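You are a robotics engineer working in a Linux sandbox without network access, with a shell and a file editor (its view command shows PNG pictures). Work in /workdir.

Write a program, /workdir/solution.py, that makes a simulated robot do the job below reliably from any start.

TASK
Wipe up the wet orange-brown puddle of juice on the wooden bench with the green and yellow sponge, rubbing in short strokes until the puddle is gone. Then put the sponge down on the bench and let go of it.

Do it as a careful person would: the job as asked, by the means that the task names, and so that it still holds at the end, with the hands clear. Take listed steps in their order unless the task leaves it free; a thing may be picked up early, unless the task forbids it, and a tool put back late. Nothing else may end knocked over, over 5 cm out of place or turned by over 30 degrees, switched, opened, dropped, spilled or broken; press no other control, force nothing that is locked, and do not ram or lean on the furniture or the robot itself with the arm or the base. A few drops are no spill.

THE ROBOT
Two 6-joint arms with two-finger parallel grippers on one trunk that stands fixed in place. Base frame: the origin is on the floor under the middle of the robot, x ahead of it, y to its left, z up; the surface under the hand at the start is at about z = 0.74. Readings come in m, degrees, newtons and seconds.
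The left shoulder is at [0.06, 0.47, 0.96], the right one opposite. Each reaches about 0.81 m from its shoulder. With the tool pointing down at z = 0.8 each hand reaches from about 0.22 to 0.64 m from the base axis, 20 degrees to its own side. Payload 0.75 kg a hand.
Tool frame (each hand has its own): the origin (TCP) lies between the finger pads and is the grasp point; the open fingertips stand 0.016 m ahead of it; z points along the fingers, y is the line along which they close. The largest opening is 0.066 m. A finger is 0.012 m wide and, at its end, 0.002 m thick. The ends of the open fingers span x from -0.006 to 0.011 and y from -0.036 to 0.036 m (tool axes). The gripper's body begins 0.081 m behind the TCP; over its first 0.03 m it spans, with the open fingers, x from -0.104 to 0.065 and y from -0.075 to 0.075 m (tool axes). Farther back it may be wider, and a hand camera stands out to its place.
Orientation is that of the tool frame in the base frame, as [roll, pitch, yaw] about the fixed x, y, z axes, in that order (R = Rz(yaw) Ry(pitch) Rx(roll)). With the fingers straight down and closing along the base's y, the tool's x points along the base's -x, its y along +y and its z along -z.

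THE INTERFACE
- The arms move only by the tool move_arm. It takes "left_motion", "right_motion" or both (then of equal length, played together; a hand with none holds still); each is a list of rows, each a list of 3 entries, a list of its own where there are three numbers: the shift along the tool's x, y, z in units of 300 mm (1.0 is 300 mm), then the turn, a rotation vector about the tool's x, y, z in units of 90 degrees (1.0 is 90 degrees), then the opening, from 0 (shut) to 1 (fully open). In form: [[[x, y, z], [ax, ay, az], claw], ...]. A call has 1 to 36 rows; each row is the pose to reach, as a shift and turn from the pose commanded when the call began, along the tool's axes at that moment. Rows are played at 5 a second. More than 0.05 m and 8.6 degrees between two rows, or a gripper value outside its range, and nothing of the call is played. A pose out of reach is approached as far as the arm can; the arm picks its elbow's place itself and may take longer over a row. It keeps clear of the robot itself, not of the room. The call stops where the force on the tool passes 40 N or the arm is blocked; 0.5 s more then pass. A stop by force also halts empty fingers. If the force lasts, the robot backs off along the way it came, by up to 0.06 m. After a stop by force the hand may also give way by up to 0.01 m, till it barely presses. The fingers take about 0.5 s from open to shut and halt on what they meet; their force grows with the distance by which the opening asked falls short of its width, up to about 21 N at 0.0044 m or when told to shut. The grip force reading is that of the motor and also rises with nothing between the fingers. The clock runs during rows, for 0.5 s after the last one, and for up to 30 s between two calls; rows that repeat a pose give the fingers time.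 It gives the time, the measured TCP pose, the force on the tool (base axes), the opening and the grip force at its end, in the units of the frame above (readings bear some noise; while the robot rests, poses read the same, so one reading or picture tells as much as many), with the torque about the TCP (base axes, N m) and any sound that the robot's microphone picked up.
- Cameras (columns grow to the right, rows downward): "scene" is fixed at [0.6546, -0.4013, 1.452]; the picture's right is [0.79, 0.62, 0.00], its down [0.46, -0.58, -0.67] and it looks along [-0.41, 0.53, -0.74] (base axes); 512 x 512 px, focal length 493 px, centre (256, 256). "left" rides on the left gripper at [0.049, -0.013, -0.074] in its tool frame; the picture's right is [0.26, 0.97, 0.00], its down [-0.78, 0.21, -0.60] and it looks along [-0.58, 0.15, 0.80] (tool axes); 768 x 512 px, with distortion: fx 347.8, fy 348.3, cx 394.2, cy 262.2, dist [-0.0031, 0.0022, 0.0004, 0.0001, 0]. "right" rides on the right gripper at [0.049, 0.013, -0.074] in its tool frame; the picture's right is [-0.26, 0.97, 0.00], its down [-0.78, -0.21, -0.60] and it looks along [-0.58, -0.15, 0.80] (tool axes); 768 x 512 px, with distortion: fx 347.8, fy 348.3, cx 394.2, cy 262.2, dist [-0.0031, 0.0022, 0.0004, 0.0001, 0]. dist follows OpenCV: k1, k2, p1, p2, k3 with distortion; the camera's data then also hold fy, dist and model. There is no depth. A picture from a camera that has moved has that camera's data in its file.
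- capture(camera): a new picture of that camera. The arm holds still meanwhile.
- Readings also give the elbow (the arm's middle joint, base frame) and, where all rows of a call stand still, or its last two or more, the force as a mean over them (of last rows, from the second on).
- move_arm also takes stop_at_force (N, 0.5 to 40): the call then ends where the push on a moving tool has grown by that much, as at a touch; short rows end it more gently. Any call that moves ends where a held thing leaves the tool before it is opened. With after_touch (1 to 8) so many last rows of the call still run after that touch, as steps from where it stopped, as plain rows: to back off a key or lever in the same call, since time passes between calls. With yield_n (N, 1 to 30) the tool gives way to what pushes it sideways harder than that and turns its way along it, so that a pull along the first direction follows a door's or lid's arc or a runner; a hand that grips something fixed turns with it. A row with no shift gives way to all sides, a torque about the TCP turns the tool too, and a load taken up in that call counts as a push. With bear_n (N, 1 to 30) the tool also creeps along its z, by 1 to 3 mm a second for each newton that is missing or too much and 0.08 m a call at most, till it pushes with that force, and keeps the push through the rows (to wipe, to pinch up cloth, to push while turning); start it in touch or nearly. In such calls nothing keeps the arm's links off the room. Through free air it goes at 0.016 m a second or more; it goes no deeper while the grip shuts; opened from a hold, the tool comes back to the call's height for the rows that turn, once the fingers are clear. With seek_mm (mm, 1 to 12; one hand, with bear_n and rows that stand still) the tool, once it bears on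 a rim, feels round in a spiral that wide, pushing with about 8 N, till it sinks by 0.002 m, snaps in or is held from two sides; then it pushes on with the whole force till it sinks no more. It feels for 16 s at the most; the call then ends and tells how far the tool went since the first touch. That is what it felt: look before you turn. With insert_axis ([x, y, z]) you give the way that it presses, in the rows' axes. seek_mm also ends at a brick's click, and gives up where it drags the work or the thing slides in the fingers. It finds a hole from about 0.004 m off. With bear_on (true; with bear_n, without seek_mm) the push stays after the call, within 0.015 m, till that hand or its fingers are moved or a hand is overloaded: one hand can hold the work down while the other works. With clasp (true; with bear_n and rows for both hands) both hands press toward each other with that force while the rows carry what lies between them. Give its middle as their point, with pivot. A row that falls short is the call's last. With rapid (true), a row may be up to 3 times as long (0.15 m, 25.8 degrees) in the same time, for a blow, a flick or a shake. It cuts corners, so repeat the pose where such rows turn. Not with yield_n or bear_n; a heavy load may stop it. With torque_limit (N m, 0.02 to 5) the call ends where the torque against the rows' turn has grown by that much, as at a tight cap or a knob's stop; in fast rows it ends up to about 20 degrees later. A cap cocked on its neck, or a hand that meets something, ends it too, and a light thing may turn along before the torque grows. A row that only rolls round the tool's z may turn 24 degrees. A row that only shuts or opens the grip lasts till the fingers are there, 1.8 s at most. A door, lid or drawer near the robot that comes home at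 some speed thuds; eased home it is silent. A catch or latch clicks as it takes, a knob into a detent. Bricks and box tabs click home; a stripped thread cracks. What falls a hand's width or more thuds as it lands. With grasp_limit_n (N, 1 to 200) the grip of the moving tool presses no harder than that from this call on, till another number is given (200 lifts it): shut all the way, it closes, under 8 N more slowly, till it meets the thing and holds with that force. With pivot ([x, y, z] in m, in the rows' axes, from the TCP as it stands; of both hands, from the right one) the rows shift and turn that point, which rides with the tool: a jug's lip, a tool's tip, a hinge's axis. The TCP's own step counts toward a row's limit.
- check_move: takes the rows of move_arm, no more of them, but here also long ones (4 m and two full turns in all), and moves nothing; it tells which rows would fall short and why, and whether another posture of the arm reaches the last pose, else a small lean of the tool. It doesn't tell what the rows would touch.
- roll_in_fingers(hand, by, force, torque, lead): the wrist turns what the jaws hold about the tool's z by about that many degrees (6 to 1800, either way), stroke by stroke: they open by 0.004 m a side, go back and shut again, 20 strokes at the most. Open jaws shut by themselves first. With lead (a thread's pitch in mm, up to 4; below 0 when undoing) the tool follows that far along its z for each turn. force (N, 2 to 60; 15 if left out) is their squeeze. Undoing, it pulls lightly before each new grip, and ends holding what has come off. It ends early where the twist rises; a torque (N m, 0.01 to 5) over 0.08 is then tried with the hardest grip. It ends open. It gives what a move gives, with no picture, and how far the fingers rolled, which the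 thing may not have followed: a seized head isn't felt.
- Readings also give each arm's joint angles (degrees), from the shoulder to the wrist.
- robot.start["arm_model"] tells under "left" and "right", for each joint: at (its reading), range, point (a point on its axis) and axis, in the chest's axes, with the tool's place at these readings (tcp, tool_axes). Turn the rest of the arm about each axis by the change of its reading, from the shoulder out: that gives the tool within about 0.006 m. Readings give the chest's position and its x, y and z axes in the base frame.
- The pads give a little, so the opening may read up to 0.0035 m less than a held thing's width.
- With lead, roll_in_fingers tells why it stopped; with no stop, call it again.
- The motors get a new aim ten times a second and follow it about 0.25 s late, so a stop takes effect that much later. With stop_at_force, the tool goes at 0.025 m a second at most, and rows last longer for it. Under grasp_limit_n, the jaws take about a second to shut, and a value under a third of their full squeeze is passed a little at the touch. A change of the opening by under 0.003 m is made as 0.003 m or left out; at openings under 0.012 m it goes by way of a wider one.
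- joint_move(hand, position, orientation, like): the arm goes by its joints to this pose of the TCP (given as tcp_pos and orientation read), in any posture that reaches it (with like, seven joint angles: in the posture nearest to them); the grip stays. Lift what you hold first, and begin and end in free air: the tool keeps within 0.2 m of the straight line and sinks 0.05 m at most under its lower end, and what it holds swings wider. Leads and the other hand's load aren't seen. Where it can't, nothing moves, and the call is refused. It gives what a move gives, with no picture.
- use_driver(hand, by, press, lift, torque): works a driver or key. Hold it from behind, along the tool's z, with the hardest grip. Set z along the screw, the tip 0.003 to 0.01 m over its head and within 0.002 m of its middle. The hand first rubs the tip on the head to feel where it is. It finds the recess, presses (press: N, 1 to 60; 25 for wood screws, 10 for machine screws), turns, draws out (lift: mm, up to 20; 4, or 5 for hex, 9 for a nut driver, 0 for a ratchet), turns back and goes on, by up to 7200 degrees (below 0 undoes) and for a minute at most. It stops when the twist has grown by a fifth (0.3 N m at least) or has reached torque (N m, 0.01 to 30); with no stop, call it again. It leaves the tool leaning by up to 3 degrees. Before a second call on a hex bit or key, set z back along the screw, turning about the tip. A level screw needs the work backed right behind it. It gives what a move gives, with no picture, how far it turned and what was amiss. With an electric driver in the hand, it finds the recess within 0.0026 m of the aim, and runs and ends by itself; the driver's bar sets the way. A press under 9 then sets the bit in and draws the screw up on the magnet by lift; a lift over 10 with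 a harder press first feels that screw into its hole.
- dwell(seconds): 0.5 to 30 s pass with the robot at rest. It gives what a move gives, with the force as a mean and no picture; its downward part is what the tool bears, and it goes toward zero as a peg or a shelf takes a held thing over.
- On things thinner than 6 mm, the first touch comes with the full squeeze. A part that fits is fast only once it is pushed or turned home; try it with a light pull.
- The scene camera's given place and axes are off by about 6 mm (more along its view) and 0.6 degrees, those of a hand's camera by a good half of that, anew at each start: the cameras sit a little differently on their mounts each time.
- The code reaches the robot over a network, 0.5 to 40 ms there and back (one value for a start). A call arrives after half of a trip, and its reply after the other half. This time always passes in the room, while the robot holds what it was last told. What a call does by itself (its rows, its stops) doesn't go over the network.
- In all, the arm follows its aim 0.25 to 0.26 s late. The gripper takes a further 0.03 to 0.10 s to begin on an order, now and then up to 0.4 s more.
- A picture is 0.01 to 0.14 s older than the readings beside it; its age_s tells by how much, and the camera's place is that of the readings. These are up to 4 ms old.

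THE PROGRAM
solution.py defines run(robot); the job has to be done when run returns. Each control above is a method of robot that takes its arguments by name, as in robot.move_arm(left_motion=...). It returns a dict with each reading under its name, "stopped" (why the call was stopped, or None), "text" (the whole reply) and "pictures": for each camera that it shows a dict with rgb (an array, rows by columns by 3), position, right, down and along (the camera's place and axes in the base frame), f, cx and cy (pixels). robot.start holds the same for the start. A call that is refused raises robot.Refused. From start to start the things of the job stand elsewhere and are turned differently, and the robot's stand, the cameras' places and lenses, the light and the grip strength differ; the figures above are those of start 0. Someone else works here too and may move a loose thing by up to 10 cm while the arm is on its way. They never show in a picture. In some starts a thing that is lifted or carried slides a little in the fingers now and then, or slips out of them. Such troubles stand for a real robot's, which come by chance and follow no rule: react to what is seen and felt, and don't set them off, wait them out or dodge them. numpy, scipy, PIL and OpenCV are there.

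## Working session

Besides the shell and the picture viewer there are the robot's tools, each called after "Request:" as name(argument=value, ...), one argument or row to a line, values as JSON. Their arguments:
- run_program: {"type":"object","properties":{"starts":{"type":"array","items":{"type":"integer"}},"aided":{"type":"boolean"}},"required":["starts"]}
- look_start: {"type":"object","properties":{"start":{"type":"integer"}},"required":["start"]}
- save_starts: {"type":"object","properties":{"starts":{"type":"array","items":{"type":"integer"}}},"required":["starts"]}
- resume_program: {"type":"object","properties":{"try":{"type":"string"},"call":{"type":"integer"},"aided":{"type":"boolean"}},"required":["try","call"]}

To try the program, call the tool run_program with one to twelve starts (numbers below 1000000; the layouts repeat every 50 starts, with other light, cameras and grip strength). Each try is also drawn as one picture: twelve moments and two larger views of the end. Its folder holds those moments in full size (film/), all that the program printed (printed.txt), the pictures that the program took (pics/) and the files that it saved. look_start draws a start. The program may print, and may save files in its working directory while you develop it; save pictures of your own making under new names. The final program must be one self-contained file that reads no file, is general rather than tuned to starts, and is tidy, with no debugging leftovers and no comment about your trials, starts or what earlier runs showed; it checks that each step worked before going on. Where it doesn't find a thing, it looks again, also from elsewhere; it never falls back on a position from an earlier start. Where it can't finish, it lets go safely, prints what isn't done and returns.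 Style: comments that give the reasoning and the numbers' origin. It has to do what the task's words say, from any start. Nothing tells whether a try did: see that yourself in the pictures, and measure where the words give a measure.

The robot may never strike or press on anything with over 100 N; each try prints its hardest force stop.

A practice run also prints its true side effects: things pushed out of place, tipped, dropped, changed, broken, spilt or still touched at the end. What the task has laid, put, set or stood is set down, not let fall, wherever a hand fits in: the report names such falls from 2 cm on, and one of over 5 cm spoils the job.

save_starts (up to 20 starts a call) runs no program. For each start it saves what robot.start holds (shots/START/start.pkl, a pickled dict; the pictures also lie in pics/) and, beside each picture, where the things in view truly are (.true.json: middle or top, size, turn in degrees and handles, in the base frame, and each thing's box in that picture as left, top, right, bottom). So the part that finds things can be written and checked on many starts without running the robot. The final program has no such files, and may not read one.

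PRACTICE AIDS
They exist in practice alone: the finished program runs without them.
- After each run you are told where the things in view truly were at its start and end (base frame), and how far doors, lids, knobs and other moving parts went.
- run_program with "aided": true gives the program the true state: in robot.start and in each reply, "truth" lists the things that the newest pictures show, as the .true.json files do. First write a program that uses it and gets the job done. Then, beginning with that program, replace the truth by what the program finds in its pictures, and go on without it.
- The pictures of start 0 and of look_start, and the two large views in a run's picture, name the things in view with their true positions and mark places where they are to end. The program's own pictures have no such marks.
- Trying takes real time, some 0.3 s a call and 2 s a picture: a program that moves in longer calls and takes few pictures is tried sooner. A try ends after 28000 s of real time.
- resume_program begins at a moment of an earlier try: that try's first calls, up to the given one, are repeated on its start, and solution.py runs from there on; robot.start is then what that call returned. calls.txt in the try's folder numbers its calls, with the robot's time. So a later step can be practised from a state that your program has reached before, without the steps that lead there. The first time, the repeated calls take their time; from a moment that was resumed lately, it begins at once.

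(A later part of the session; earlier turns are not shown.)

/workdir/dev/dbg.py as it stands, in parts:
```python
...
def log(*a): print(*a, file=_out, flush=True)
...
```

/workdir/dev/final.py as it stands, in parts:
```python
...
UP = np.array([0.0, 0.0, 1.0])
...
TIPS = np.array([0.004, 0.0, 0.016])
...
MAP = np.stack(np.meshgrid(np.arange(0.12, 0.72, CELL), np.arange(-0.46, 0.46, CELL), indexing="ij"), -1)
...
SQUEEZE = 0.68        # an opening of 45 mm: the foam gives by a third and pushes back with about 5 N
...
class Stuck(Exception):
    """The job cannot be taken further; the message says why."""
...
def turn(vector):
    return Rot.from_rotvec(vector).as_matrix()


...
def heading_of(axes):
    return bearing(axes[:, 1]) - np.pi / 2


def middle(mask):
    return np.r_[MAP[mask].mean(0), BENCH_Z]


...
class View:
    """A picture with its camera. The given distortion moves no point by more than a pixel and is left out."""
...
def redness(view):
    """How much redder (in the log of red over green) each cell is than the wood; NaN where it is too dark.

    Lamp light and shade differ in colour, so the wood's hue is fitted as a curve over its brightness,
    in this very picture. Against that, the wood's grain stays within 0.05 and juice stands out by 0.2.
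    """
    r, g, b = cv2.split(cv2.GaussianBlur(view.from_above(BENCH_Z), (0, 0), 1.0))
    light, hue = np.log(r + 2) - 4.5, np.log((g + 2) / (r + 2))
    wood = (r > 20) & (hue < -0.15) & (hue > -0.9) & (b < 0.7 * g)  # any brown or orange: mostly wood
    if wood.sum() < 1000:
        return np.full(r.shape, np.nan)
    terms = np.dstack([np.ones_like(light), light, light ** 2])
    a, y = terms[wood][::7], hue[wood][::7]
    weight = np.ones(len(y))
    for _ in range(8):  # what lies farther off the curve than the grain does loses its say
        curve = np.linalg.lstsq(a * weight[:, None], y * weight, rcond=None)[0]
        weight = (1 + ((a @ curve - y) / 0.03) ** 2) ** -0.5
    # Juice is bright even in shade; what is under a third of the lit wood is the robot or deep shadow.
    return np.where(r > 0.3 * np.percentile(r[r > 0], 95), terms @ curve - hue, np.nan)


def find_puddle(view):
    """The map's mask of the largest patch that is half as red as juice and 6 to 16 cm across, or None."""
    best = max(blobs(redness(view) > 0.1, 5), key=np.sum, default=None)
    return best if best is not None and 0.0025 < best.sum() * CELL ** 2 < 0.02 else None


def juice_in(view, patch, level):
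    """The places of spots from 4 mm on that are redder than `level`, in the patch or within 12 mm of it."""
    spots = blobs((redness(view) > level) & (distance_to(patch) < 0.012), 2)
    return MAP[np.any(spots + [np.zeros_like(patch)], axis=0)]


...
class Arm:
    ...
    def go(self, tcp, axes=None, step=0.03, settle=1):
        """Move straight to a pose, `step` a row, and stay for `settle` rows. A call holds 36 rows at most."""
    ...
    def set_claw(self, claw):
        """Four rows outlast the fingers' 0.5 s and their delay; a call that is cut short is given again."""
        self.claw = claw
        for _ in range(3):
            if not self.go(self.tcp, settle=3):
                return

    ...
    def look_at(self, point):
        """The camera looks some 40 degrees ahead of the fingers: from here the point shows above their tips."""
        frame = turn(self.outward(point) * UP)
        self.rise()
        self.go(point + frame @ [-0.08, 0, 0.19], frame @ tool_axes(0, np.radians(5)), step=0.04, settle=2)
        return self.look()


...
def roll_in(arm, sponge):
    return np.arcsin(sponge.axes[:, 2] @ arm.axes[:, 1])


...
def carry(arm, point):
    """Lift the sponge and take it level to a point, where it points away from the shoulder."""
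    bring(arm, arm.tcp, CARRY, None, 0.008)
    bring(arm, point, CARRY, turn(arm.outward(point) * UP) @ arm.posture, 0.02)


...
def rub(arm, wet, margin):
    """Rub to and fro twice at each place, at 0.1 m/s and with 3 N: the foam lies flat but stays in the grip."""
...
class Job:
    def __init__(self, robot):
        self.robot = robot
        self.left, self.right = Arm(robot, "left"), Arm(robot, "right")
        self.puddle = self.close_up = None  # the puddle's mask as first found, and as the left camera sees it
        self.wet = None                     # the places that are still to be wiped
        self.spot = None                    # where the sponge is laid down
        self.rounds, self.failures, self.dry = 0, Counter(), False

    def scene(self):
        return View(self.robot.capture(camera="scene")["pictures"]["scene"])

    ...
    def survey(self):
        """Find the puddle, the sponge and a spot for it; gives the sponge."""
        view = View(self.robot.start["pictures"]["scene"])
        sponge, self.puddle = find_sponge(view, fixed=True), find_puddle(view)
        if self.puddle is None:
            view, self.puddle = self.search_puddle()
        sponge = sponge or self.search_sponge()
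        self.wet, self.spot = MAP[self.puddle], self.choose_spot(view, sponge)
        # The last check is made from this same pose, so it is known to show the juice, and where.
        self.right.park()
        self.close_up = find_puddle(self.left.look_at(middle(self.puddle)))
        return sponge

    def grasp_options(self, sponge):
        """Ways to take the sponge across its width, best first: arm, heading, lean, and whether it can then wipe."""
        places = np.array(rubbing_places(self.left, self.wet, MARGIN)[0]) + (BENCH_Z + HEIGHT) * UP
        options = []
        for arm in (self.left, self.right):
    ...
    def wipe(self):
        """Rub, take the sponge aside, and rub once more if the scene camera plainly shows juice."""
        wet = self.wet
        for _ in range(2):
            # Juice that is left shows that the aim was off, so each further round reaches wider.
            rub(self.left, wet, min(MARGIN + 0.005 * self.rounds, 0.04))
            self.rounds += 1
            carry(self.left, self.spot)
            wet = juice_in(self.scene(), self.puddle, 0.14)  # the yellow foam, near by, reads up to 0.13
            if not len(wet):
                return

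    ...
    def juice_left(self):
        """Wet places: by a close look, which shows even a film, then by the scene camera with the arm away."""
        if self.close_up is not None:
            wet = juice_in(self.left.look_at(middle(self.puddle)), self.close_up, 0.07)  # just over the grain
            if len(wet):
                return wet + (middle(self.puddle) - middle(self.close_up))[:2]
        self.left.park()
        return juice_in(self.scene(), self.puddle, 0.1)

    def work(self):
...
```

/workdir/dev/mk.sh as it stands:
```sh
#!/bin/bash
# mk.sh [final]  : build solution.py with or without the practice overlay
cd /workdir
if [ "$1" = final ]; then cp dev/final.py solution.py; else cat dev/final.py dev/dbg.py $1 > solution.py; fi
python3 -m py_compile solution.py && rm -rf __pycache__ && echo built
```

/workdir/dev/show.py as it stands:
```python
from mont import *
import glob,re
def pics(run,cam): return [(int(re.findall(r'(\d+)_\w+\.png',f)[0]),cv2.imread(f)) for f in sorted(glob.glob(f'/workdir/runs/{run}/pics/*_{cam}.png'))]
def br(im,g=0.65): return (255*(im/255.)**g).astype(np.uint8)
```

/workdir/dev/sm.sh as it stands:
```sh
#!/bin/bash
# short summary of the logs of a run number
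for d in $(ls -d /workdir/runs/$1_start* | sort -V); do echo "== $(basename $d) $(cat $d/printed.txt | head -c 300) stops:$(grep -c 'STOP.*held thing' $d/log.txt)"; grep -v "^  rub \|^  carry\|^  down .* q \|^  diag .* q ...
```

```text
truly, parts that move: right key socket slides from 0 (shut) to 0 (open) mm: -0 at the start, -0 to -0 on the way, -0 at the end; down key socket slides from 0 (shut) to 0 (open) mm: -0 at the start, -0 to -0 on the way, -0 at the end; left key socket slides from 0 (shut) to 0 (open) mm: -0 at the start, -0 to -0 on the way, -0 at the end; shift key socket slides from 0 (shut) to 0 (open) mm: -0 at the start, -0 to -0 on the way, -0 at the end; home key socket slides from 0 (shut) to 0 (open) mm: -0 at the start, -0 to -0 on the way, -0 at the end; fn key socket slides from 0 (shut) to 0 (open) mm: -0 at the start, -0 to -0 on the way, -0 at the end; alt key socket slides from 0 (shut) to 0 (open) mm: -0 at the start, -0 to -0 on the way, -0 at the end; end key socket slides from 0 (shut) to 0 (open) mm: -0 at the start, -0 to -0 on the way, -0 at the end

start 24: the program ran to its end; ended at 118 s after 105 calls; force stops 0; side effects: none; picture: runs/014_start24/film.png
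truly, at the start (base frame, m): sponge middle [0.443, -0.096, 0.756]; work bench top [0.685, 0.42, 0.74], turned -90.0 degrees; right key socket middle [0.445, 0.346, 0.747], slid to -0.0 (shut 0.0, open 0.0); end key socket middle [0.463, 0.347, 0.747], slid to -0.0 (shut 0.0, open 0.0); page down key socket middle [0.482, 0.348, 0.747], slid to -0.0 (shut 0.0, open 0.0); down key socket middle [0.444, 0.365, 0.747], slid to -0.0 (shut 0.0, open 0.0); up key socket middle [0.462, 0.366, 0.747], slid to -0.0 (shut 0.0, open 0.0); page up key socket middle [0.501, 0.349, 0.747], slid to -0.0 (shut 0.0, open 0.0); left key socket middle [0.443, 0.384, 0.747], slid to -0.0 (shut 0.0, open 0.0); home key socket middle [0.52, 0.35, 0.747], slid to -0.0 (shut 0.0, open 0.0); enter key socket middle [0.481, 0.379, 0.747], slid to -0.0 (shut 0.0, open 0.0); backslash key socket middle [0.5, 0.372, 0.747], slid to -0.0 (shut 0.0, open 0.0); shift key socket middle [0.461, 0.392, 0.747], slid to -0.0 (shut 0.0, open 0.0); ctrl key socket middle [0.442, 0.403, 0.747], slid to -0.0 (shut 0.0, open 0.0); back key socket middle [0.519, 0.378, 0.747], slid to -0.0 (shut 0.0, open 0.0); close bracket key socket middle [0.499, 0.396, 0.747], slid to -0.0 (shut 0.0, open 0.0)
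truly, at the end (base frame, m): sponge middle [0.303, 0.003, 0.756]; work bench top [0.685, 0.42, 0.74], turned -90.0 degrees; down key socket middle [0.444, 0.365, 0.747], slid to -0.0 (shut 0.0, open 0.0); left key socket middle [0.443, 0.384, 0.747], slid to -0.0 (shut 0.0, open 0.0); right key socket middle [0.445, 0.346, 0.747], slid to -0.0 (shut 0.0, open 0.0); ctrl key socket middle [0.442, 0.403, 0.747], slid to -0.0 (shut 0.0, open 0.0); fn key socket middle [0.441, 0.422, 0.747], slid to -0.0 (shut 0.0, open 0.0); up key socket middle [0.462, 0.366, 0.747], slid to -0.0 (shut 0.0, open 0.0); shift key socket middle [0.461, 0.392, 0.747], slid to -0.0 (shut 0.0, open 0.0); end key socket middle [0.463, 0.347, 0.747], slid to -0.0 (shut 0.0, open 0.0); slash key socket middle [0.46, 0.418, 0.747], slid to -0.0 (shut 0.0, open 0.0); dot key socket middle [0.459, 0.437, 0.747], slid to -0.0 (shut 0.0, open 0.0); enter key socket middle [0.481, 0.379, 0.747], slid to -0.0 (shut 0.0, open 0.0); page down key socket middle [0.482, 0.348, 0.747], slid to -0.0 (shut 0.0, open 0.0); quote key socket middle [0.479, 0.409, 0.747], slid to -0.0 (shut 0.0, open 0.0); semicolon key socket middle [0.478, 0.428, 0.747], slid to -0.0 (shut 0.0, open 0.0)
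truly, parts that move: right key socket slides from 0 (shut) to 0 (open) mm: -0 at the start, -0 to -0 on the way, -0 at the end; end key socket slides from 0 (shut) to 0 (open) mm: -0 at the start, -0 to -0 on the way, -0 at the end; page down key socket slides from 0 (shut) to 0 (open) mm: -0 at the start, -0 to -0 on the way, -0 at the end; down key socket slides from 0 (shut) to 0 (open) mm: -0 at the start, -0 to -0 on the way, -0 at the end; up key socket slides from 0 (shut) to 0 (open) mm: -0 at the start, -0 to -0 on the way, -0 at the end; page up key socket slides from 0 (shut) to 0 (open) mm: -0 at the start, -0 to -0 on the way, -0 at the end; left key socket slides from 0 (shut) to 0 (open) mm: -0 at the start, -0 to -0 on the way, -0 at the end; home key socket slides from 0 (shut) to 0 (open) mm: -0 at the start, -0 to -0 on the way, -0 at the end

start 27: the program ran to its end; ended at 77 s after 64 calls; force stops 0; side effects: none; picture: runs/014_start27/film.png
truly, at the start (base frame, m): sponge middle [0.262, -0.068, 0.756]; work bench top [0.685, 0.32, 0.74], turned -90.0 degrees; right key socket middle [0.445, 0.246, 0.747], slid to -0.0 (shut 0.0, open 0.0); end key socket middle [0.463, 0.247, 0.747], slid to -0.0 (shut 0.0, open 0.0); down key socket middle [0.444, 0.265, 0.747], slid to -0.0 (shut 0.0, open 0.0); up key socket middle [0.462, 0.266, 0.747], slid to -0.0 (shut 0.0, open 0.0); page down key socket middle [0.482, 0.248, 0.747], slid to -0.0 (shut 0.0, open 0.0); left key socket middle [0.443, 0.284, 0.747], slid to -0.0 (shut 0.0, open 0.0); page up key socket middle [0.501, 0.249, 0.747], slid to -0.0 (shut 0.0, open 0.0); ctrl key socket middle [0.442, 0.303, 0.747], slid to -0.0 (shut 0.0, open 0.0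); enter key socket middle [0.481, 0.279, 0.747], slid to -0.0 (shut 0.0, open 0.0); backslash key socket middle [0.5, 0.272, 0.747], slid to -0.0 (shut 0.0, open 0.0); home key socket middle [0.52, 0.25, 0.747], slid to -0.0 (shut 0.0, open 0.0); fn key socket middle [0.441, 0.322, 0.747], slid to -0.0 (shut 0.0, open 0.0); close bracket key socket middle [0.499, 0.296, 0.747], slid to -0.0 (shut 0.0, open 0.0); back key socket middle [0.519, 0.278, 0.747], slid to -0.0 (shut 0.0, open 0.0)
truly, at the end (base frame, m): sponge middle [0.303, -0.031, 0.756]; work bench top [0.685, 0.32, 0.74], turned -90.0 degrees; left key socket middle [0.443, 0.284, 0.747], slid to -0.0 (shut 0.0, open 0.0); down key socket middle [0.444, 0.265, 0.747], slid to -0.0 (shut 0.0, open 0.0); right key socket middle [0.445, 0.246, 0.747], slid to -0.0 (shut 0.0, open 0.0); letter keycap middle [0.471, 0.461, 0.768], turned -90.0 degrees; half-built keyboard middle [0.475, 0.39, 0.75], turned -87.0 degrees; up key socket middle [0.462, 0.266, 0.747], slid to -0.0 (shut 0.0, open 0.0); letter keycap middle [0.47, 0.48, 0.768], turned -90.0 degrees; end key socket middle [0.463, 0.247, 0.747], slid to -0.0 (shut 0.0, open 0.0); enter key socket middle [0.481, 0.279, 0.747], slid to -0.0 (shut 0.0, open 0.0); letter keycap middle [0.49, 0.467, 0.768], turned -90.0 degrees; letter keycap middle [0.469, 0.499, 0.768], turned -90.0 degrees; page down key socket middle [0.482, 0.248, 0.747], slid to -0.0 (shut 0.0, open 0.0); letter keycap middle [0.489, 0.486, 0.768], turned -90.0 degrees; backslash key socket middle [0.5, 0.272, 0.747], slid to -0.0 (shut 0.0, open 0.0)
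truly, parts that move: right key socket slides from 0 (shut) to 0 (open) mm: -0 at the start, -0 to -0 on the way, -0 at the end; end key socket slides from 0 (shut) to 0 (open) mm: -0 at the start, -0 to -0 on the way, -0 at the end; down key socket slides from 0 (shut) to 0 (open) mm: -0 at the start, -0 to -0 on the way, -0 at the end; up key socket slides from 0 (shut) to 0 (open) mm: -0 at the start, -0 to -0 on the way, -0 at the end; page down key socket slides from 0 (shut) to 0 (open) mm: -0 at the start, -0 to -0 on the way, -0 at the end; left key socket slides from 0 (shut) to 0 (open) mm: -0 at the start, -0 to -0 on the way, -0 at the end; page up key socket slides from 0 (shut) to 0 (open) mm: -0 at the start, -0 to -0 on the way, -0 at the end; ctrl key socket slides from 0 (shut) to 0 (open) mm: -0 at the start, -0 to -0 on the way, -0 at the end

start 28: the program ran to its end; ended at 118 s after 106 calls; force stops 0; side effects: none; picture: runs/014_start28/film.png
truly, at the start (base frame, m): sponge middle [0.243, -0.168, 0.756]; work bench top [0.685, 0.37, 0.74], turned -90.0 degrees; right key socket middle [0.445, 0.296, 0.747], slid to -0.0 (shut 0.0, open 0.0); end key socket middle [0.464, 0.297, 0.747], slid to -0.0 (shut 0.0, open 0.0); down key socket middle [0.444, 0.315, 0.747], slid to -0.0 (shut 0.0, open 0.0); up key socket middle [0.463, 0.316, 0.747], slid to -0.0 (shut 0.0, open 0.0); page down key socket middle [0.483, 0.298, 0.747], slid to -0.0 (shut 0.0, open 0.0); left key socket middle [0.443, 0.334, 0.747], slid to -0.0 (shut 0.0, open 0.0); page up key socket middle [0.501, 0.299, 0.747], slid to -0.0 (shut 0.0, open 0.0); ctrl key socket middle [0.442, 0.353, 0.747], slid to -0.0 (shut 0.0, open 0.0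); enter key socket middle [0.481, 0.328, 0.747], slid to -0.0 (shut 0.0, open 0.0); backslash key socket middle [0.5, 0.322, 0.747], slid to -0.0 (shut 0.0, open 0.0); home key socket middle [0.52, 0.3, 0.747], slid to -0.0 (shut 0.0, open 0.0); fn key socket middle [0.441, 0.372, 0.747], slid to -0.0 (shut 0.0, open 0.0); close bracket key socket middle [0.499, 0.346, 0.747], slid to -0.0 (shut 0.0, open 0.0); back key socket middle [0.519, 0.328, 0.747], slid to -0.0 (shut 0.0, open 0.0)
truly, at the end (base frame, m): sponge middle [0.304, -0.008, 0.756]; work bench top [0.685, 0.37, 0.74], turned -90.0 degrees; fn key socket middle [0.441, 0.372, 0.747], slid to -0.0 (shut 0.0, open 0.0); ctrl key socket middle [0.442, 0.353, 0.747], slid to -0.0 (shut 0.0, open 0.0); left key socket middle [0.443, 0.334, 0.747], slid to -0.0 (shut 0.0, open 0.0); down key socket middle [0.444, 0.315, 0.747], slid to -0.0 (shut 0.0, open 0.0); slash key socket middle [0.46, 0.368, 0.747], slid to -0.0 (shut 0.0, open 0.0); dot key socket middle [0.459, 0.387, 0.747], slid to -0.0 (shut 0.0, open 0.0); right key socket middle [0.445, 0.296, 0.747], slid to -0.0 (shut 0.0, open 0.0); shift key socket middle [0.461, 0.342, 0.747], slid to -0.0 (shut 0.0, open 0.0); up key socket middle [0.463, 0.316, 0.747], slid to -0.0 (shut 0.0, open 0.0); end key socket middle [0.464, 0.297, 0.747], slid to -0.0 (shut 0.0, open 0.0); semicolon key socket middle [0.478, 0.378, 0.747], slid to -0.0 (shut 0.0, open 0.0); quote key socket middle [0.479, 0.359, 0.747], slid to -0.0 (shut 0.0, open 0.0); letter l key socket middle [0.477, 0.397, 0.747], slid to -0.0 (shut 0.0, open 0.0); enter key socket middle [0.481, 0.328, 0.747], slid to -0.0 (shut 0.0, open 0.0)
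truly, parts that move: right key socket slides from 0 (shut) to 0 (open) mm: -0 at the start, -0 to -0 on the way, -0 at the end; end key socket slides from 0 (shut) to 0 (open) mm: -0 at the start, -0 to -0 on the way, -0 at the end; down key socket slides from 0 (shut) to 0 (open) mm: -0 at the start, -0 to -0 on the way, -0 at the end; up key socket slides from 0 (shut) to 0 (open) mm: -0 at the start, -0 to -0 on the way, -0 at the end; page down key socket slides from 0 (shut) to 0 (open) mm: -0 at the start, -0 to -0 on the way, -0 at the end; left key socket slides from 0 (shut) to 0 (open) mm: -0 at the start, -0 to -0 on the way, -0 at the end; page up key socket slides from 0 (shut) to 0 (open) mm: -0 at the start, -0 to -0 on the way, -0 at the end; ctrl key socket slides from 0 (shut) to 0 (open) mm: -0 at the start, -0 to -0 on the way, -0 at the end

start 31: the program ran to its end; ended at 77 s after 59 calls; force stops 0; side effects: none; picture: runs/014_start31/film.png
truly, at the start (base frame, m): sponge middle [0.275, 0.106, 0.756]; work bench top [0.685, 0.42, 0.74], turned -90.0 degrees; down key socket middle [0.444, 0.365, 0.747], slid to -0.0 (shut 0.0, open 0.0); left key socket middle [0.443, 0.384, 0.747], slid to -0.0 (shut 0.0, open 0.0); right key socket middle [0.445, 0.346, 0.747], slid to -0.0 (shut 0.0, open 0.0); ctrl key socket middle [0.442, 0.403, 0.747], slid to -0.0 (shut 0.0, open 0.0); fn key socket middle [0.441, 0.422, 0.747], slid to -0.0 (shut 0.0, open 0.0); up key socket middle [0.463, 0.366, 0.747], slid to -0.0 (shut 0.0, open 0.0); shift key socket middle [0.461, 0.392, 0.747], slid to -0.0 (shut 0.0, open 0.0); end key socket middle [0.464, 0.347, 0.747], slid to -0.0 (shut 0.0, open 0.0); alt key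 socket middle [0.44, 0.44, 0.747], slid to -0.0 (shut 0.0, open 0.0); slash key socket middle [0.46, 0.418, 0.747], slid to -0.0 (shut 0.0, open 0.0); enter key socket middle [0.481, 0.378, 0.747], slid to -0.0 (shut 0.0, open 0.0); page down key socket middle [0.483, 0.348, 0.747], slid to -0.0 (shut 0.0, open 0.0); dot key socket middle [0.459, 0.437, 0.747], slid to -0.0 (shut 0.0, open 0.0); quote key socket middle [0.479, 0.409, 0.747], slid to -0.0 (shut 0.0, open 0.0)
truly, at the end (base frame, m): sponge middle [0.304, -0.003, 0.756]; work bench top [0.685, 0.42, 0.74], turned -90.0 degrees; down key socket middle [0.444, 0.365, 0.747], slid to -0.0 (shut 0.0, open 0.0); left key socket middle [0.443, 0.384, 0.747], slid to -0.0 (shut 0.0, open 0.0); right key socket middle [0.445, 0.346, 0.747], slid to -0.0 (shut 0.0, open 0.0); ctrl key socket middle [0.442, 0.403, 0.747], slid to -0.0 (shut 0.0, open 0.0); fn key socket middle [0.441, 0.422, 0.747], slid to -0.0 (shut 0.0, open 0.0); alt key socket middle [0.44, 0.44, 0.747], slid to -0.0 (shut 0.0, open 0.0); up key socket middle [0.463, 0.366, 0.747], slid to -0.0 (shut 0.0, open 0.0); shift key socket middle [0.461, 0.392, 0.747], slid to -0.0 (shut 0.0, open 0.0); end key socket middle [0.464, 0.347, 0.747], slid to -0.0 (shut 0.0, open 0.0); slash key socket middle [0.46, 0.418, 0.747], slid to -0.0 (shut 0.0, open 0.0); dot key socket middle [0.459, 0.437, 0.747], slid to -0.0 (shut 0.0, open 0.0); enter key socket middle [0.481, 0.378, 0.747], slid to -0.0 (shut 0.0, open 0.0); page down key socket middle [0.483, 0.348, 0.747], slid to -0.0 (shut 0.0, open 0.0); quote key socket middle [0.479, 0.409, 0.747], slid to -0.0 (shut 0.0, open 0.0)
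truly, parts that move: down key socket slides from 0 (shut) to 0 (open) mm: -0 at the start, -0 to -0 on the way, -0 at the end; left key socket slides from 0 (shut) to 0 (open) mm: -0 at the start, -0 to -0 on the way, -0 at the end; right key socket slides from 0 (shut) to 0 (open) mm: -0 at the start, -0 to -0 on the way, -0 at the end; ctrl key socket slides from 0 (shut) to 0 (open) mm: -0 at the start, -0 to -0 on the way, -0 at the end; fn key socket slides from 0 (shut) to 0 (open) mm: -0 at the start, -0 to -0 on the way, -0 at the end; up key socket slides from 0 (shut) to 0 (open) mm: -0 at the start, -0 to -0 on the way, -0 at the end; shift key socket slides from 0 (shut) to 0 (open) mm: -0 at the start, -0 to -0 on the way, -0 at the end; end key socket slides from 0 (shut) to 0 (open) mm: -0 at the start, -0 to -0 on the way, -0 at the end

start 32: the program ran to its end; ended at 127 s after 110 calls; force stops 0; side effects: none; picture: runs/014_start32/film.png
truly, at the start (base frame, m): sponge middle [0.385, -0.156, 0.756]; work bench top [0.735, 0.32, 0.74], turned -90.0 degrees; right key socket middle [0.495, 0.246, 0.747], slid to -0.0 (shut 0.0, open 0.0); down key socket middle [0.494, 0.265, 0.747], slid to -0.0 (shut 0.0, open 0.0); end key socket middle [0.513, 0.247, 0.747], slid to -0.0 (shut 0.0, open 0.0); left key socket middle [0.493, 0.284, 0.747], slid to -0.0 (shut 0.0, open 0.0); up key socket middle [0.512, 0.266, 0.747], slid to -0.0 (shut 0.0, open 0.0); ctrl key socket middle [0.492, 0.303, 0.747], slid to -0.0 (shut 0.0, open 0.0); page down key socket middle [0.532, 0.248, 0.747], slid to -0.0 (shut 0.0, open 0.0); shift key socket middle [0.511, 0.292, 0.747], slid to -0.0 (shut 0.0, open 0.0); fn key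 socket middle [0.491, 0.322, 0.747], slid to -0.0 (shut 0.0, open 0.0); enter key socket middle [0.531, 0.279, 0.747], slid to -0.0 (shut 0.0, open 0.0); page up key socket middle [0.551, 0.249, 0.747], slid to -0.0 (shut 0.0, open 0.0); slash key socket middle [0.51, 0.318, 0.747], slid to -0.0 (shut 0.0, open 0.0); backslash key socket middle [0.55, 0.272, 0.747], slid to -0.0 (shut 0.0, open 0.0); quote key socket middle [0.529, 0.309, 0.747], slid to -0.0 (shut 0.0, open 0.0)
truly, at the end (base frame, m): sponge middle [0.296, 0.0, 0.756]; work bench top [0.735, 0.32, 0.74], turned -90.0 degrees; left key socket middle [0.493, 0.284, 0.747], slid to -0.0 (shut 0.0, open 0.0); down key socket middle [0.494, 0.265, 0.747], slid to -0.0 (shut 0.0, open 0.0); shift key socket middle [0.511, 0.292, 0.747], slid to -0.0 (shut 0.0, open 0.0); right key socket middle [0.495, 0.246, 0.747], slid to -0.0 (shut 0.0, open 0.0); half-built keyboard middle [0.525, 0.39, 0.75], turned -87.0 degrees; semicolon key socket middle [0.528, 0.328, 0.747], slid to -0.0 (shut 0.0, open 0.0); up key socket middle [0.512, 0.266, 0.747], slid to -0.0 (shut 0.0, open 0.0); quote key socket middle [0.529, 0.309, 0.747], slid to -0.0 (shut 0.0, open 0.0); end key socket middle [0.513, 0.247, 0.747], slid to -0.0 (shut 0.0, open 0.0); enter key socket middle [0.531, 0.279, 0.747], slid to -0.0 (shut 0.0, open 0.0); letter p key socket middle [0.547, 0.334, 0.747], slid to -0.0 (shut 0.0, open 0.0); open bracket key socket middle [0.548, 0.315, 0.747], slid to -0.0 (shut 0.0, open 0.0); close bracket key socket middle [0.549, 0.296, 0.747], slid to -0.0 (shut 0.0, open 0.0); page down key socket middle [0.532, 0.248, 0.747], slid to -0.0 (shut 0.0, open 0.0)
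truly, parts that move: right key socket slides from 0 (shut) to 0 (open) mm: -0 at the start, -0 to -0 on the way, -0 at the end; down key socket slides from 0 (shut) to 0 (open) mm: -0 at the start, -0 to -0 on the way, -0 at the end; end key socket slides from 0 (shut) to 0 (open) mm: -0 at the start, -0 to -0 on the way, -0 at the end; left key socket slides from 0 (shut) to 0 (open) mm: -0 at the start, -0 to -0 on the way, -0 at the end; up key socket slides from 0 (shut) to 0 (open) mm: -0 at the start, -0 to -0 on the way, -0 at the end; ctrl key socket slides from 0 (shut) to 0 (open) mm: -0 at the start, -0 to -0 on the way, -0 at the end; page down key socket slides from 0 (shut) to 0 (open) mm: -0 at the start, -0 to -0 on the way, -0 at the end; shift key socket slides from 0 (shut) to 0 (open) mm: -0 at the start, -0 to -0 on the way, -0 at the end
```

```bash
cd /workdir; dev/sm.sh 014
```

```text
== 014_start15  stops:3
puddle [405.6 152.1] 5328 ref (([0.4, 1.5]), 5228) spot [300. 0.]|grasp right [419.2 2.8] swing -10 lean 15 wipes False|grasp left [304.3 8.6] swing -56 lean 5 wipes True|left 0.14 0 max 0.032 nan 0.00|left 0.07 0 max 0.031 nan 0.00|left 0.1 0 max 0.033 nan 0.00|END dry True rounds 1 t 123.7|
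== 014_start16  stops:2
puddle [448.5 43.5] 4948 ref (([ 1.4, 11.3]), 5128) spot [300. 0.]|grasp right [ 324.4 -161.7] swing -73 lean 5 wipes False|grasp left [293.3 0.5] swing -55 lean 15 wipes True|left 0.14 0 max 0.120 nan 0.01|left 0.07 0 max 0.030 nan 0.00|left 0.1 0 max 0.037 nan 0.00|END dry True rounds 1 t 119.4|
== 014_start18  stops:1
puddle [438.9 159.3] 5004 ref (([8.4, 2.8]), 5360) spot [300. 0.]|grasp left [483.9 36.8] swing 7 lean 15 wipes True|left 0.14 0 max 0.019 nan 0.00|left 0.07 0 max 0.031 nan 0.00|left 0.1 0 max 0.014 nan 0.00|END dry True rounds 1 t 80.3|
== 014_start20  stops:2
puddle [441.2 122.8] 5560 ref (([ 1.9, -4.2]), 4844) spot [300. 0.]|grasp right [ 451.9 -144. ] swing 34 lean 5 wipes False|grasp left [303.4 -0.8] swing -55 lean 5 wipes True|left 0.14 0 max 0.035 nan 0.00|left 0.07 0 max 0.033 nan 0.00|left 0.1 0 max 0.044 nan 0.00|END dry True rounds 1 t 120.3|
== 014_start21  stops:6
puddle [403.6 60.3] 5460 ref (([-1.9, -7.4]), 5236) spot [300. -28.]|grasp right [432.7 -84.4] swing 2 lean 5 wipes False|grasp left [311.9 -29.3] swing -55 lean 5 wipes True|left 0.14 0 max 0.046 nan 0.00|left 0.07 0 max 0.031 nan 0.00|left 0.1 0 max 0.026 nan 0.00|END dry True rounds 1 t 124.4|
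== 014_start22  stops:1
puddle [397.4 105.4] 5272 ref (([10.5, 2.5]), 5204) spot [300. 0.]|grasp left [344. -92.2] swing -46 lean 25 wipes True|left 0.14 0 max 0.039 nan 0.00|left 0.07 0 max 0.028 nan 0.00|left 0.1 0 max 0.039 nan 0.00|END dry True rounds 1 t 81.8|
== 014_start23  stops:1
puddle [402.1 108.2] 5504 ref (([ 1.1, 14.6]), 4868) spot [300. 0.]|grasp right [ 357.4 -183.7] swing -1 lean 5 wipes False|grasp left [298.3 -8.5] swing -59 lean 5 wipes True|left 0.14 0 max 0.030 nan 0.00|left 0.07 0 max 0.029 nan 0.00|left 0.1 0 max 0.029 nan 0.00|END dry True rounds 1 t 121.9|
== 014_start24  stops:1
puddle [396.2 164.7] 5500 ref (([ 8. , -18.5]), 5360) spot [300. 0.]|grasp right [437.4 -90.9] swing -9 lean 5 wipes False|grasp left [309.7 0.2] swing -60 lean 5 wipes True|left 0.14 0 max 0.033 nan 0.00|left 0.07 0 max 0.029 nan 0.00|left 0.1 0 max 0.029 nan 0.00|END dry True rounds 1 t 118.0|
== 014_start27  stops:1
puddle [412.1 50.1] 5140 ref (([-0.6, 24.9]), 4916) spot [300. -26.]|grasp left [268.9 -75.2] swing 54 lean 5 wipes True|left 0.14 0 max 0.073 nan 0.74|left 0.07 0 max 0.028 nan 0.00|left 0.1 0 max 0.033 nan 0.00|END dry True rounds 1 t 77.2|
== 014_start28  stops:1
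puddle [400.6 113.8] 5312 ref (([ -9.9, -15.7]), 5112) spot [300. 0.]|grasp right [ 238.7 -164.4] swing -62 lean 5 wipes False|grasp left [292.8 -5.5] swing -51 lean 5 wipes True|left 0.14 0 max 0.022 nan 0.00|left 0.07 0 max 0.025 nan 0.00|left 0.1 0 max 0.027 nan 0.00|END dry True rounds 1 t 118.0|
== 014_start31  stops:0
puddle [406. 169.] 5432 ref (([ -7. , -29.4]), 5836) spot [300. 0.]|grasp left [279. 119.1] swing -67 lean 5 wipes True|left 0.14 0 max 0.062 nan 0.00|left 0.07 0 max 0.083 nan 0.00|left 0.1 0 max 0.061 nan 0.00|END dry True rounds 1 t 77.5|
== 014_start32  stops:2
puddle [463.7 57.1] 5324 ref (([-10.9, -15.4]), 5452) spot [300. 0.]|grasp right [ 395.5 -155.3] swing 22 lean 5 wipes False|grasp left [294. 1.] swing -58 lean 15 wipes True|left 0.14 0 max 0.039 nan 0.42|left 0.07 0 max 0.033 nan 0.00|left 0.1 0 max 0.038 nan 0.00|END dry True rounds 1 t 126.7|
```

```bash
cd /workdir; cat dev/chk.py | head -30; ls runs/014_start31 runs/014_start31/pics | tr '\n' ' '; grep -v "^  diag\|^  down" runs/014_start31/log.txt | cut -c1-150
```

```text
import sys; sys.path.insert(0,'/workdir/dev')
from show import *
import os
def shots(run):
    fs=sorted(glob.glob(f'/workdir/runs/{run}/pics/*_left.png')+glob.glob(f'/workdir/runs/{run}/pics/*_right.png'))
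    return [None]+[f for f in fs if not os.path.basename(f).startswith('000')]
if __name__=='__main__':
    run=sys.argv[1]; S=shots(run); ims=[]
    for k in map(int,sys.argv[2:]):
        im=br(cv2.imread(S[k]),0.8); cv2.putText(im,str(k),(5,40),0,1.2,(255,255,255),2); ims.append(im)
        f=f'/workdir/runs/{run}/red{k}.npz'
        if os.path.exists(f):
            d=np.load(f); red=d['red']; ref=d['ref']; i,j=np.argwhere(ref).mean(0).astype(int)
            c=cv2.applyColorMap(np.clip(80+np.nan_to_num(red)*700,0,255).astype(np.uint8),cv2.COLORMAP_JET); c[np.isnan(red)]=0
            c[ref&~cv2.erode(ref.astype(np.uint8),None).astype(bool)]=255
            ims.append(cv2.resize(c[i-64:i+64,j-96:j+96],(768,512),interpolation=0))
    cv2.imwrite('/workdir/dev/a.png',mont(ims,2 if len(ims)<5 else 3,640 if len(ims)<5 else 520))
runs/014_start31: calls.txt film film.png log.txt pics printed.txt red17.npz scene11.npz scene17.npz solution.py  runs/014_start31/pics: 000_left.json 000_left.png 000_right.json 000_right.png 000_scene.json 000_scene.png 003_left.json 003_left.png 007_left.json 007_left.png 009_left.json 009_left.png 011_left.json 011_left.png 013_left.json 013_left.png 016_left.json 016_left.png 018_left.json 018_left.png 020_left.json 020_left.png 022_left.json 022_left.png 024_left.json 024_left.png 027_left.json 027_left.png 052_scene.json 052_scene.png 056_left.json 056_left.png 059_left.json 059_left.png 061_left.json 061_left.png 063_left.json 063_left.png 065_left.json 065_left.png 068_left.json 068_left.png 070_scene.json 070_scene.png find survey True (array([279. , 119.1, 772. ]), np.float64(1.0))
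  mount [-3.3  1.6  4.9] 1.00
puddle [406. 169.] 5432 ref (array([ -7. , -29.4]), 5836) spot [300.   0.]
grasp left [279.  119.1] swing -67 lean 5 wipes True
  see    #2 q 1.00 tips [-53.6 -25.7  79.6] roll 9.2 yaw -1.5 n [-2.4  1. ] top [271.   97.3 775.8] z 869.7
  set_claw t 22.4 tcp [281.4  98.1 770.9] F [-3.6  4.8  4.2] gap 46.0 grip 5.3 
held z 770.9 gap 46.0 grip 5.3
  carry  t 23.5 tcp [278.7 102.6 771.3] F [ 0.6  0.7 -8. ] gap 46.0 grip 5.1 
  carry  t 24.6 tcp [279.8 101.4 782.3] F [ -0.9   1.3 -10.1] gap 46.0 grip 5.2 
  carry  t 27.5 tcp [370.5 182.5 789.7] F [ 8.1 -8.  -8.1] gap 46.0 grip 5.0 
  touch_down t 29.1 tcp [375.7 177.9 789.6] F [ 2.7 -2.9  6.2] gap 46.0 grip 5.3 
  touch_down t 30.6 tcp [371.5 182.1 774.7] F [ 1.3 -3.2  6.4] gap 46.0 grip 4.9 
  touch_down t 32.3 tcp [371.7 181.9 770.6] F [-0.6 -0.6  7.6] gap 46.0 grip 5.2 
  rub    t 36.0 tcp [366.7 183.5 764.4] F [-7.7  0.7  9. ] gap 46.3 grip 6.1 
  rub    t 39.6 tcp [385.1 201.5 764.4] F [-3.3 -3.5 10.4] gap 46.3 grip 6.0 
  rub    t 43.5 tcp [409.  181.  763.4] F [-4.8 -0.6  9. ] gap 46.3 grip 5.7 
  rub    t 47.4 tcp [396.5 164.8 762.6] F [-7.   0.2  9.8] gap 46.3 grip 5.8 
  rub    t 51.4 tcp [424.2 141.3 762.1] F [-9.1  2.2  6.9] gap 46.0 grip 4.9 
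  rub    t 54.9 tcp [438.9 153.6 761.5] F [-3.9 -2.3  8.8] gap 46.3 grip 5.4 
  carry  t 56.4 tcp [436.2 161.9 764.6] F [ 5.2 -6.8 -6.3] gap 46.0 grip 5.1 
  carry  t 57.7 tcp [436.5 160.2 778.5] F [-0.1  1.4 -9.6] gap 46.0 grip 5.5 
  carry  t 58.9 tcp [440.2 153.4 787.9] F [-3.4  3.2 -9.1] gap 46.0 grip 5.1 
  carry  t 61.8 tcp [305.5  -3.  806.1] F [-8.4 19.2  2.6] gap 46.0 grip 5.3 
  carry  t 62.9 tcp [301.5  -3.4 790. ] F [ 2.5 -3.4  5.1] gap 46.0 grip 5.1 
left 0.14 0 max 0.062 nan 0.00
  touch_down t 64.5 tcp [301.7  -3.5 772.1] F [ 1.5 -5.   4.6] gap 46.0 grip 5.5 
  touch_down t 66.2 tcp [301.6  -3.5 768.8] F [ 1.1 -2.9  5.3] gap 46.0 grip 5.5 
  set_claw t 67.8 tcp [300.5  -1.4 764.7] F [-5.5 11.2  3.1] gap 66.0 grip 0.0 
  out    #12 q 0.98 tips [ -6.1  -0.3 -23. ] roll 2.5 yaw 1.4 n [-1.5  2.4] top [303.3  -4.8 771.4] z 764.7
  out    #13 q 0.91 tips [-14.2  -1.1 -29.2] roll -0.8 yaw -1.5 n [-2.   1.4] top [303.3  -5.2 772.3] z 759.0
  out    #14 q 0.91 tips [-37.7   0.2 -28.8] roll 1.1 yaw 0.2 n [-2.2  3. ] top [304.2  -4.8 773. ] z 759.1
  out    #15 q 1.00 tips [-59.1  -0.2 -20.2] roll 0.3 yaw 0.1 n [-2.3  3. ] top [304.6  -5.2 773.7] z 767.5
  see    #16 q 1.00 tips [-62.9   2.  105.7] roll 0.2 yaw 0.5 n [-0.3  3.1] top [297.5 -12.9 774.3] z 895.6
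left 0.07 0 max 0.083 nan 0.00
left 0.1 0 max 0.061 nan 0.00
END dry True rounds 1 t 77.5
```

```bash
cd /workdir; python3 dev/chk.py 014_start31 1 17
```

```text
(no output)
```

View /workdir/dev/a.png

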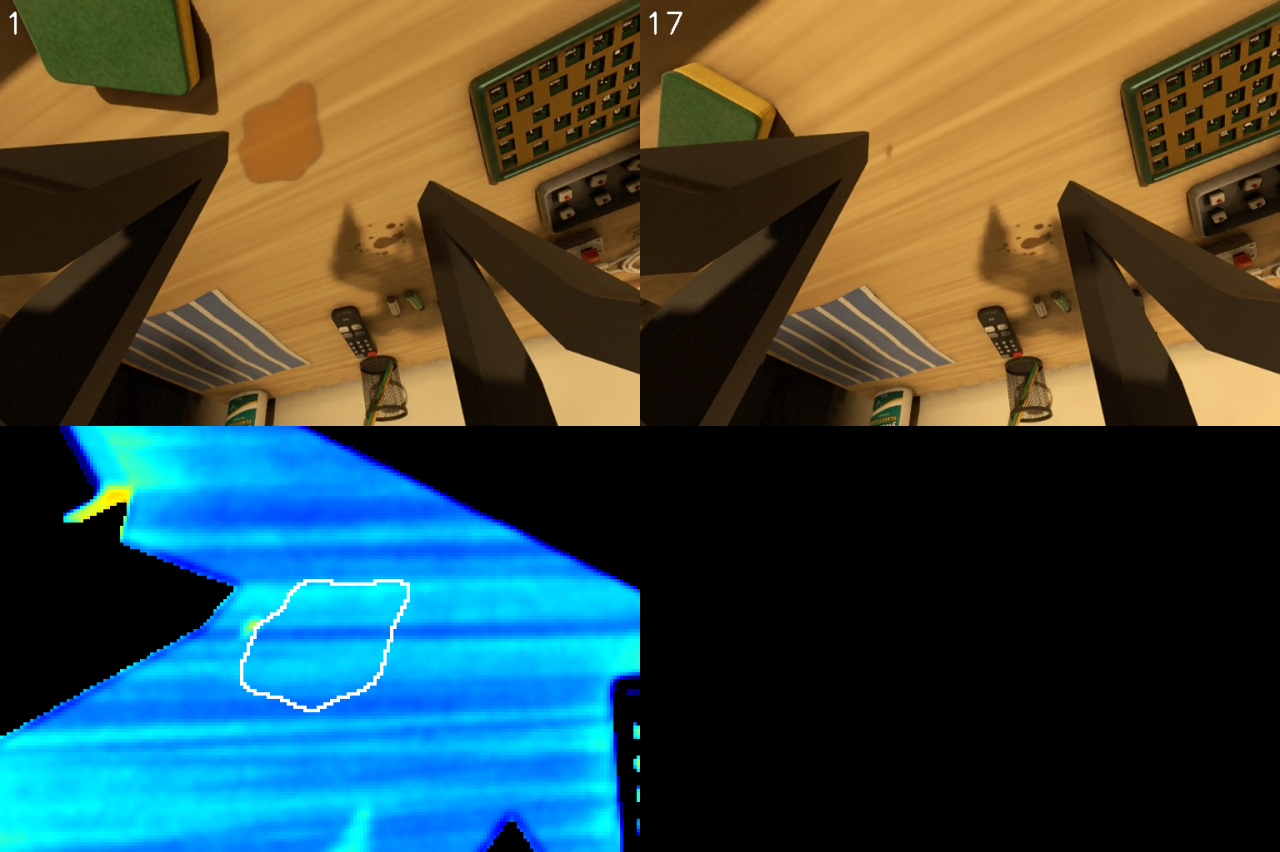

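```bash
cd /workdir; cat > dev/t9.py <<'EOF'
import re,glob,numpy as np
num=r'[-+]?\d+\.?\d*'
for d in sorted(glob.glob('runs/01[2-9]_*')):
    L=open(d+'/log.txt').read().splitlines()
    g=[i for i,l in enumerate(L) if l.startswith('grasp')]
    if not L[g[0]].startswith('grasp left'): continue
    p=[l for l in L if l.startswith('puddle')][0]
    v=list(map(float,re.findall(num,p)))
    ref=np.array(v[4:6])-v[0:2] if int(d[5:8])<14 else np.array(v[3:5])
    sc=np.array(list(map(float,re.findall(num,L[g[0]]))))[:2]
    dg=[l for l in L[g[0]:] if l.startswith('  diag')][0]
    top=np.array(list(map(float,re.findall(num,dg.split('top')[1]))))[:2]
    n=np.array(list(map(float,re.findall(num,dg.split(' n ')[1]))))[:2]
    print(d[5:],'arm-scene',(top-sc).round(0),'closeup-scene',ref.round(0),'err scene %.0f close %.0f mean %.0f'%(np.linalg.norm(top-sc),np.linalg.norm(top-sc-ref),np.linalg.norm(top-sc-ref/2)),'n',n)
EOF
python3 dev/t9.py
```

```text
012_start0 arm-scene [15. -6.] closeup-scene [-1. -1.] err scene 16 close 17 mean 17 n [ 0.5 -2. ]
012_start19 arm-scene [ 2. -6.] closeup-scene [ 6. -8.] err scene 6 close 4 mean 2 n [ 1.3 -2.1]
012_start2 arm-scene [9. 6.] closeup-scene [ 2. 13.] err scene 11 close 10 mean 8 n [2.6 0.3]
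012_start6 arm-scene [6. 3.] closeup-scene [4. 5.] err scene 6 close 3 mean 4 n [ 1.4 -0.9]
013_start10 arm-scene [10. 20.] closeup-scene [-7. 17.] err scene 23 close 17 mean 18 n [2.8 2. ]
013_start11 arm-scene [-3. 10.] closeup-scene [-12.  14.] err scene 10 close 10 mean 4 n [ 1.8 -0.8]
013_start4 arm-scene [11. -2.] closeup-scene [ 3. 12.] err scene 11 close 16 mean 12 n [ 2.6 -4.7]
014_start18 arm-scene [17.  2.] closeup-scene [8. 3.] err scene 17 close 9 mean 13 n [0.9 0. ]
014_start22 arm-scene [ 2. -2.] closeup-scene [10.  2.] err scene 3 close 10 mean 5 n [ 1.3 -0.6]
014_start27 arm-scene [-4. 10.] closeup-scene [-1. 25.] err scene 11 close 15 mean 4 n [-2.4 -3.8]
014_start31 arm-scene [ -6. -17.] closeup-scene [ -7. -29.] err scene 18 close 12 mean 3 n [-2.7  0.1]
```

```bash
cd /workdir/dev; python3 - <<'EOF'
s=open('final.py').read()
def rep(a,b):
    global s
    assert s.count(a)==1,a
    s=s.replace(a,b)
rep('''        self.wet = None                     # the places that are still to be wiped
''','''        self.offset = np.zeros(2)           # half the way from the first of these to the second
        self.wet = None                     # the places that are still to be wiped
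''')
rep('''        self.close_up = find_puddle(self.left.look_at(middle(self.puddle)))
        return sponge
''','''        close_up = find_puddle(self.left.look_at(middle(self.puddle)))
        if close_up is not None and (close_up & self.puddle).any():
            # Each camera is off by a centimetre or two, and in its own way, so the aim is midway between them.
            self.close_up, self.offset = close_up, (middle(close_up) - middle(self.puddle))[:2] / 2
            self.wet = np.vstack([self.wet + self.offset, MAP[close_up] - self.offset])
        return sponge
''')
rep('''            wet = juice_in(self.scene(), self.puddle, 0.14)  # the yellow foam, near by, reads up to 0.13
''','''            wet = juice_in(self.scene(), self.puddle, 0.14) + self.offset  # the foam, near by, reads up to 0.13
''')
rep('''self.close_up, 0.07)  # just over the grain''','''self.close_up, 0.05)  # just over the grain''')
rep('''                return wet + (middle(self.puddle) - middle(self.close_up))[:2]
''','''                return wet - self.offset
''')
rep('''        return juice_in(self.scene(), self.puddle, 0.1)
''','''        return juice_in(self.scene(), self.puddle, 0.1) + self.offset
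''')
rep("the wood's grain stays within 0.05 and","the wood's grain stays within 0.04 and")
open('final.py','w').write(s)
EOF
cat > faults.py <<'EOF'

# ======== practice only: faults put in by hand, to exercise the recovery paths
_TABLE = {(412, 103): 'moved+y', (400, 119): 'moved-x', (404, 145): 'moved+x', (403, 111): 'slip_carry', (405, 117): 'slip_rub',
          (400, 61): 'finger_on_top', (458, 151): 'half_wiped', (409, 100): 'blind_scene', (421, 99): 'moved-y', (406, 106): 'stuck'}
_run = run
def run(robot):
    G = globals()
    at = middle(find_puddle(View(robot.start['pictures']['scene'])))[:2] * 1000
    fault = _TABLE[min(_TABLE, key=lambda k: np.linalg.norm(at - k))]
    log('FAULT', fault)
    n = Counter()
    if fault.startswith('moved'):
        d = {'+x': [-0.1, 0, 0], '-x': [0.1, 0, 0], '+y': [0, -0.1, 0], '-y': [0, 0.1, 0]}[fault[5:]]
        f = Job.survey
        Job.survey = lambda j: (lambda s: s._replace(top=s.top + d, axes=turn(0.3 * UP) @ s.axes))(f(j))
    def drop(arm):
        arm.claw = 1.0; arm.go(arm.tcp, settle=3)
        arm.go(arm.tcp + turn(heading_of(arm.axes) * UP) @ [-0.07, 0, 0.012], step=0.01)
        arm.go(arm.tcp + turn(heading_of(arm.axes) * UP) @ [0.0, 0, 0.025], step=0.01)
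        arm.set_claw(SQUEEZE)
        log('INJECTED drop; grip', arm.grip)
    if fault in ('slip_carry', 'slip_rub'):
        f = G['check_grip']
        def cg(arm):
            c = _sys._getframe(1).f_code.co_name
            n[c] += 1
            if (fault, c, n[c]) in (('slip_carry', 'bring', 2), ('slip_rub', 'rub', 2)): drop(arm)
            f(arm)
        G['check_grip'] = cg
    if fault == 'finger_on_top':
        f, t = G['slip_over'], G['TIPS'].copy()
        def so(arm, sponge):
            n['so'] += 1
            if n['so'] == 1: TIPS[1] = 0.007 * np.sign(roll_in(arm, sponge))
            if n['so'] == 2: TIPS[1] = -0.007 * np.sign(roll_in(arm, sponge))
            r = f(arm, sponge); TIPS[:] = t
            return r
        G['slip_over'] = so
    if fault == 'half_wiped':
        f = Job.wipe
        def w(j):
            n['w'] += 1
            if n['w'] > 1: return f(j)
            rub(j.left, j.wet[j.wet[:, 1] < j.wet[:, 1].mean() - 0.02], 0.0); j.rounds += 1; carry(j.left, j.spot)
        Job.wipe = w
    if fault == 'blind_scene':
        f, g = G['find_sponge'], G['find_puddle']
        G['find_sponge'] = lambda v, fixed=False: None if fixed else f(v)
        G['find_puddle'] = lambda v: None if v.place[2] > 1.3 else g(v)
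    if fault == 'stuck':
        def w(j):
            carry(j.left, j.wet.mean(0)); raise Stuck('injected')
        Job.wipe = w
    _run(robot)
EOF
./mk.sh dev/faults.py
```

```text
built
```

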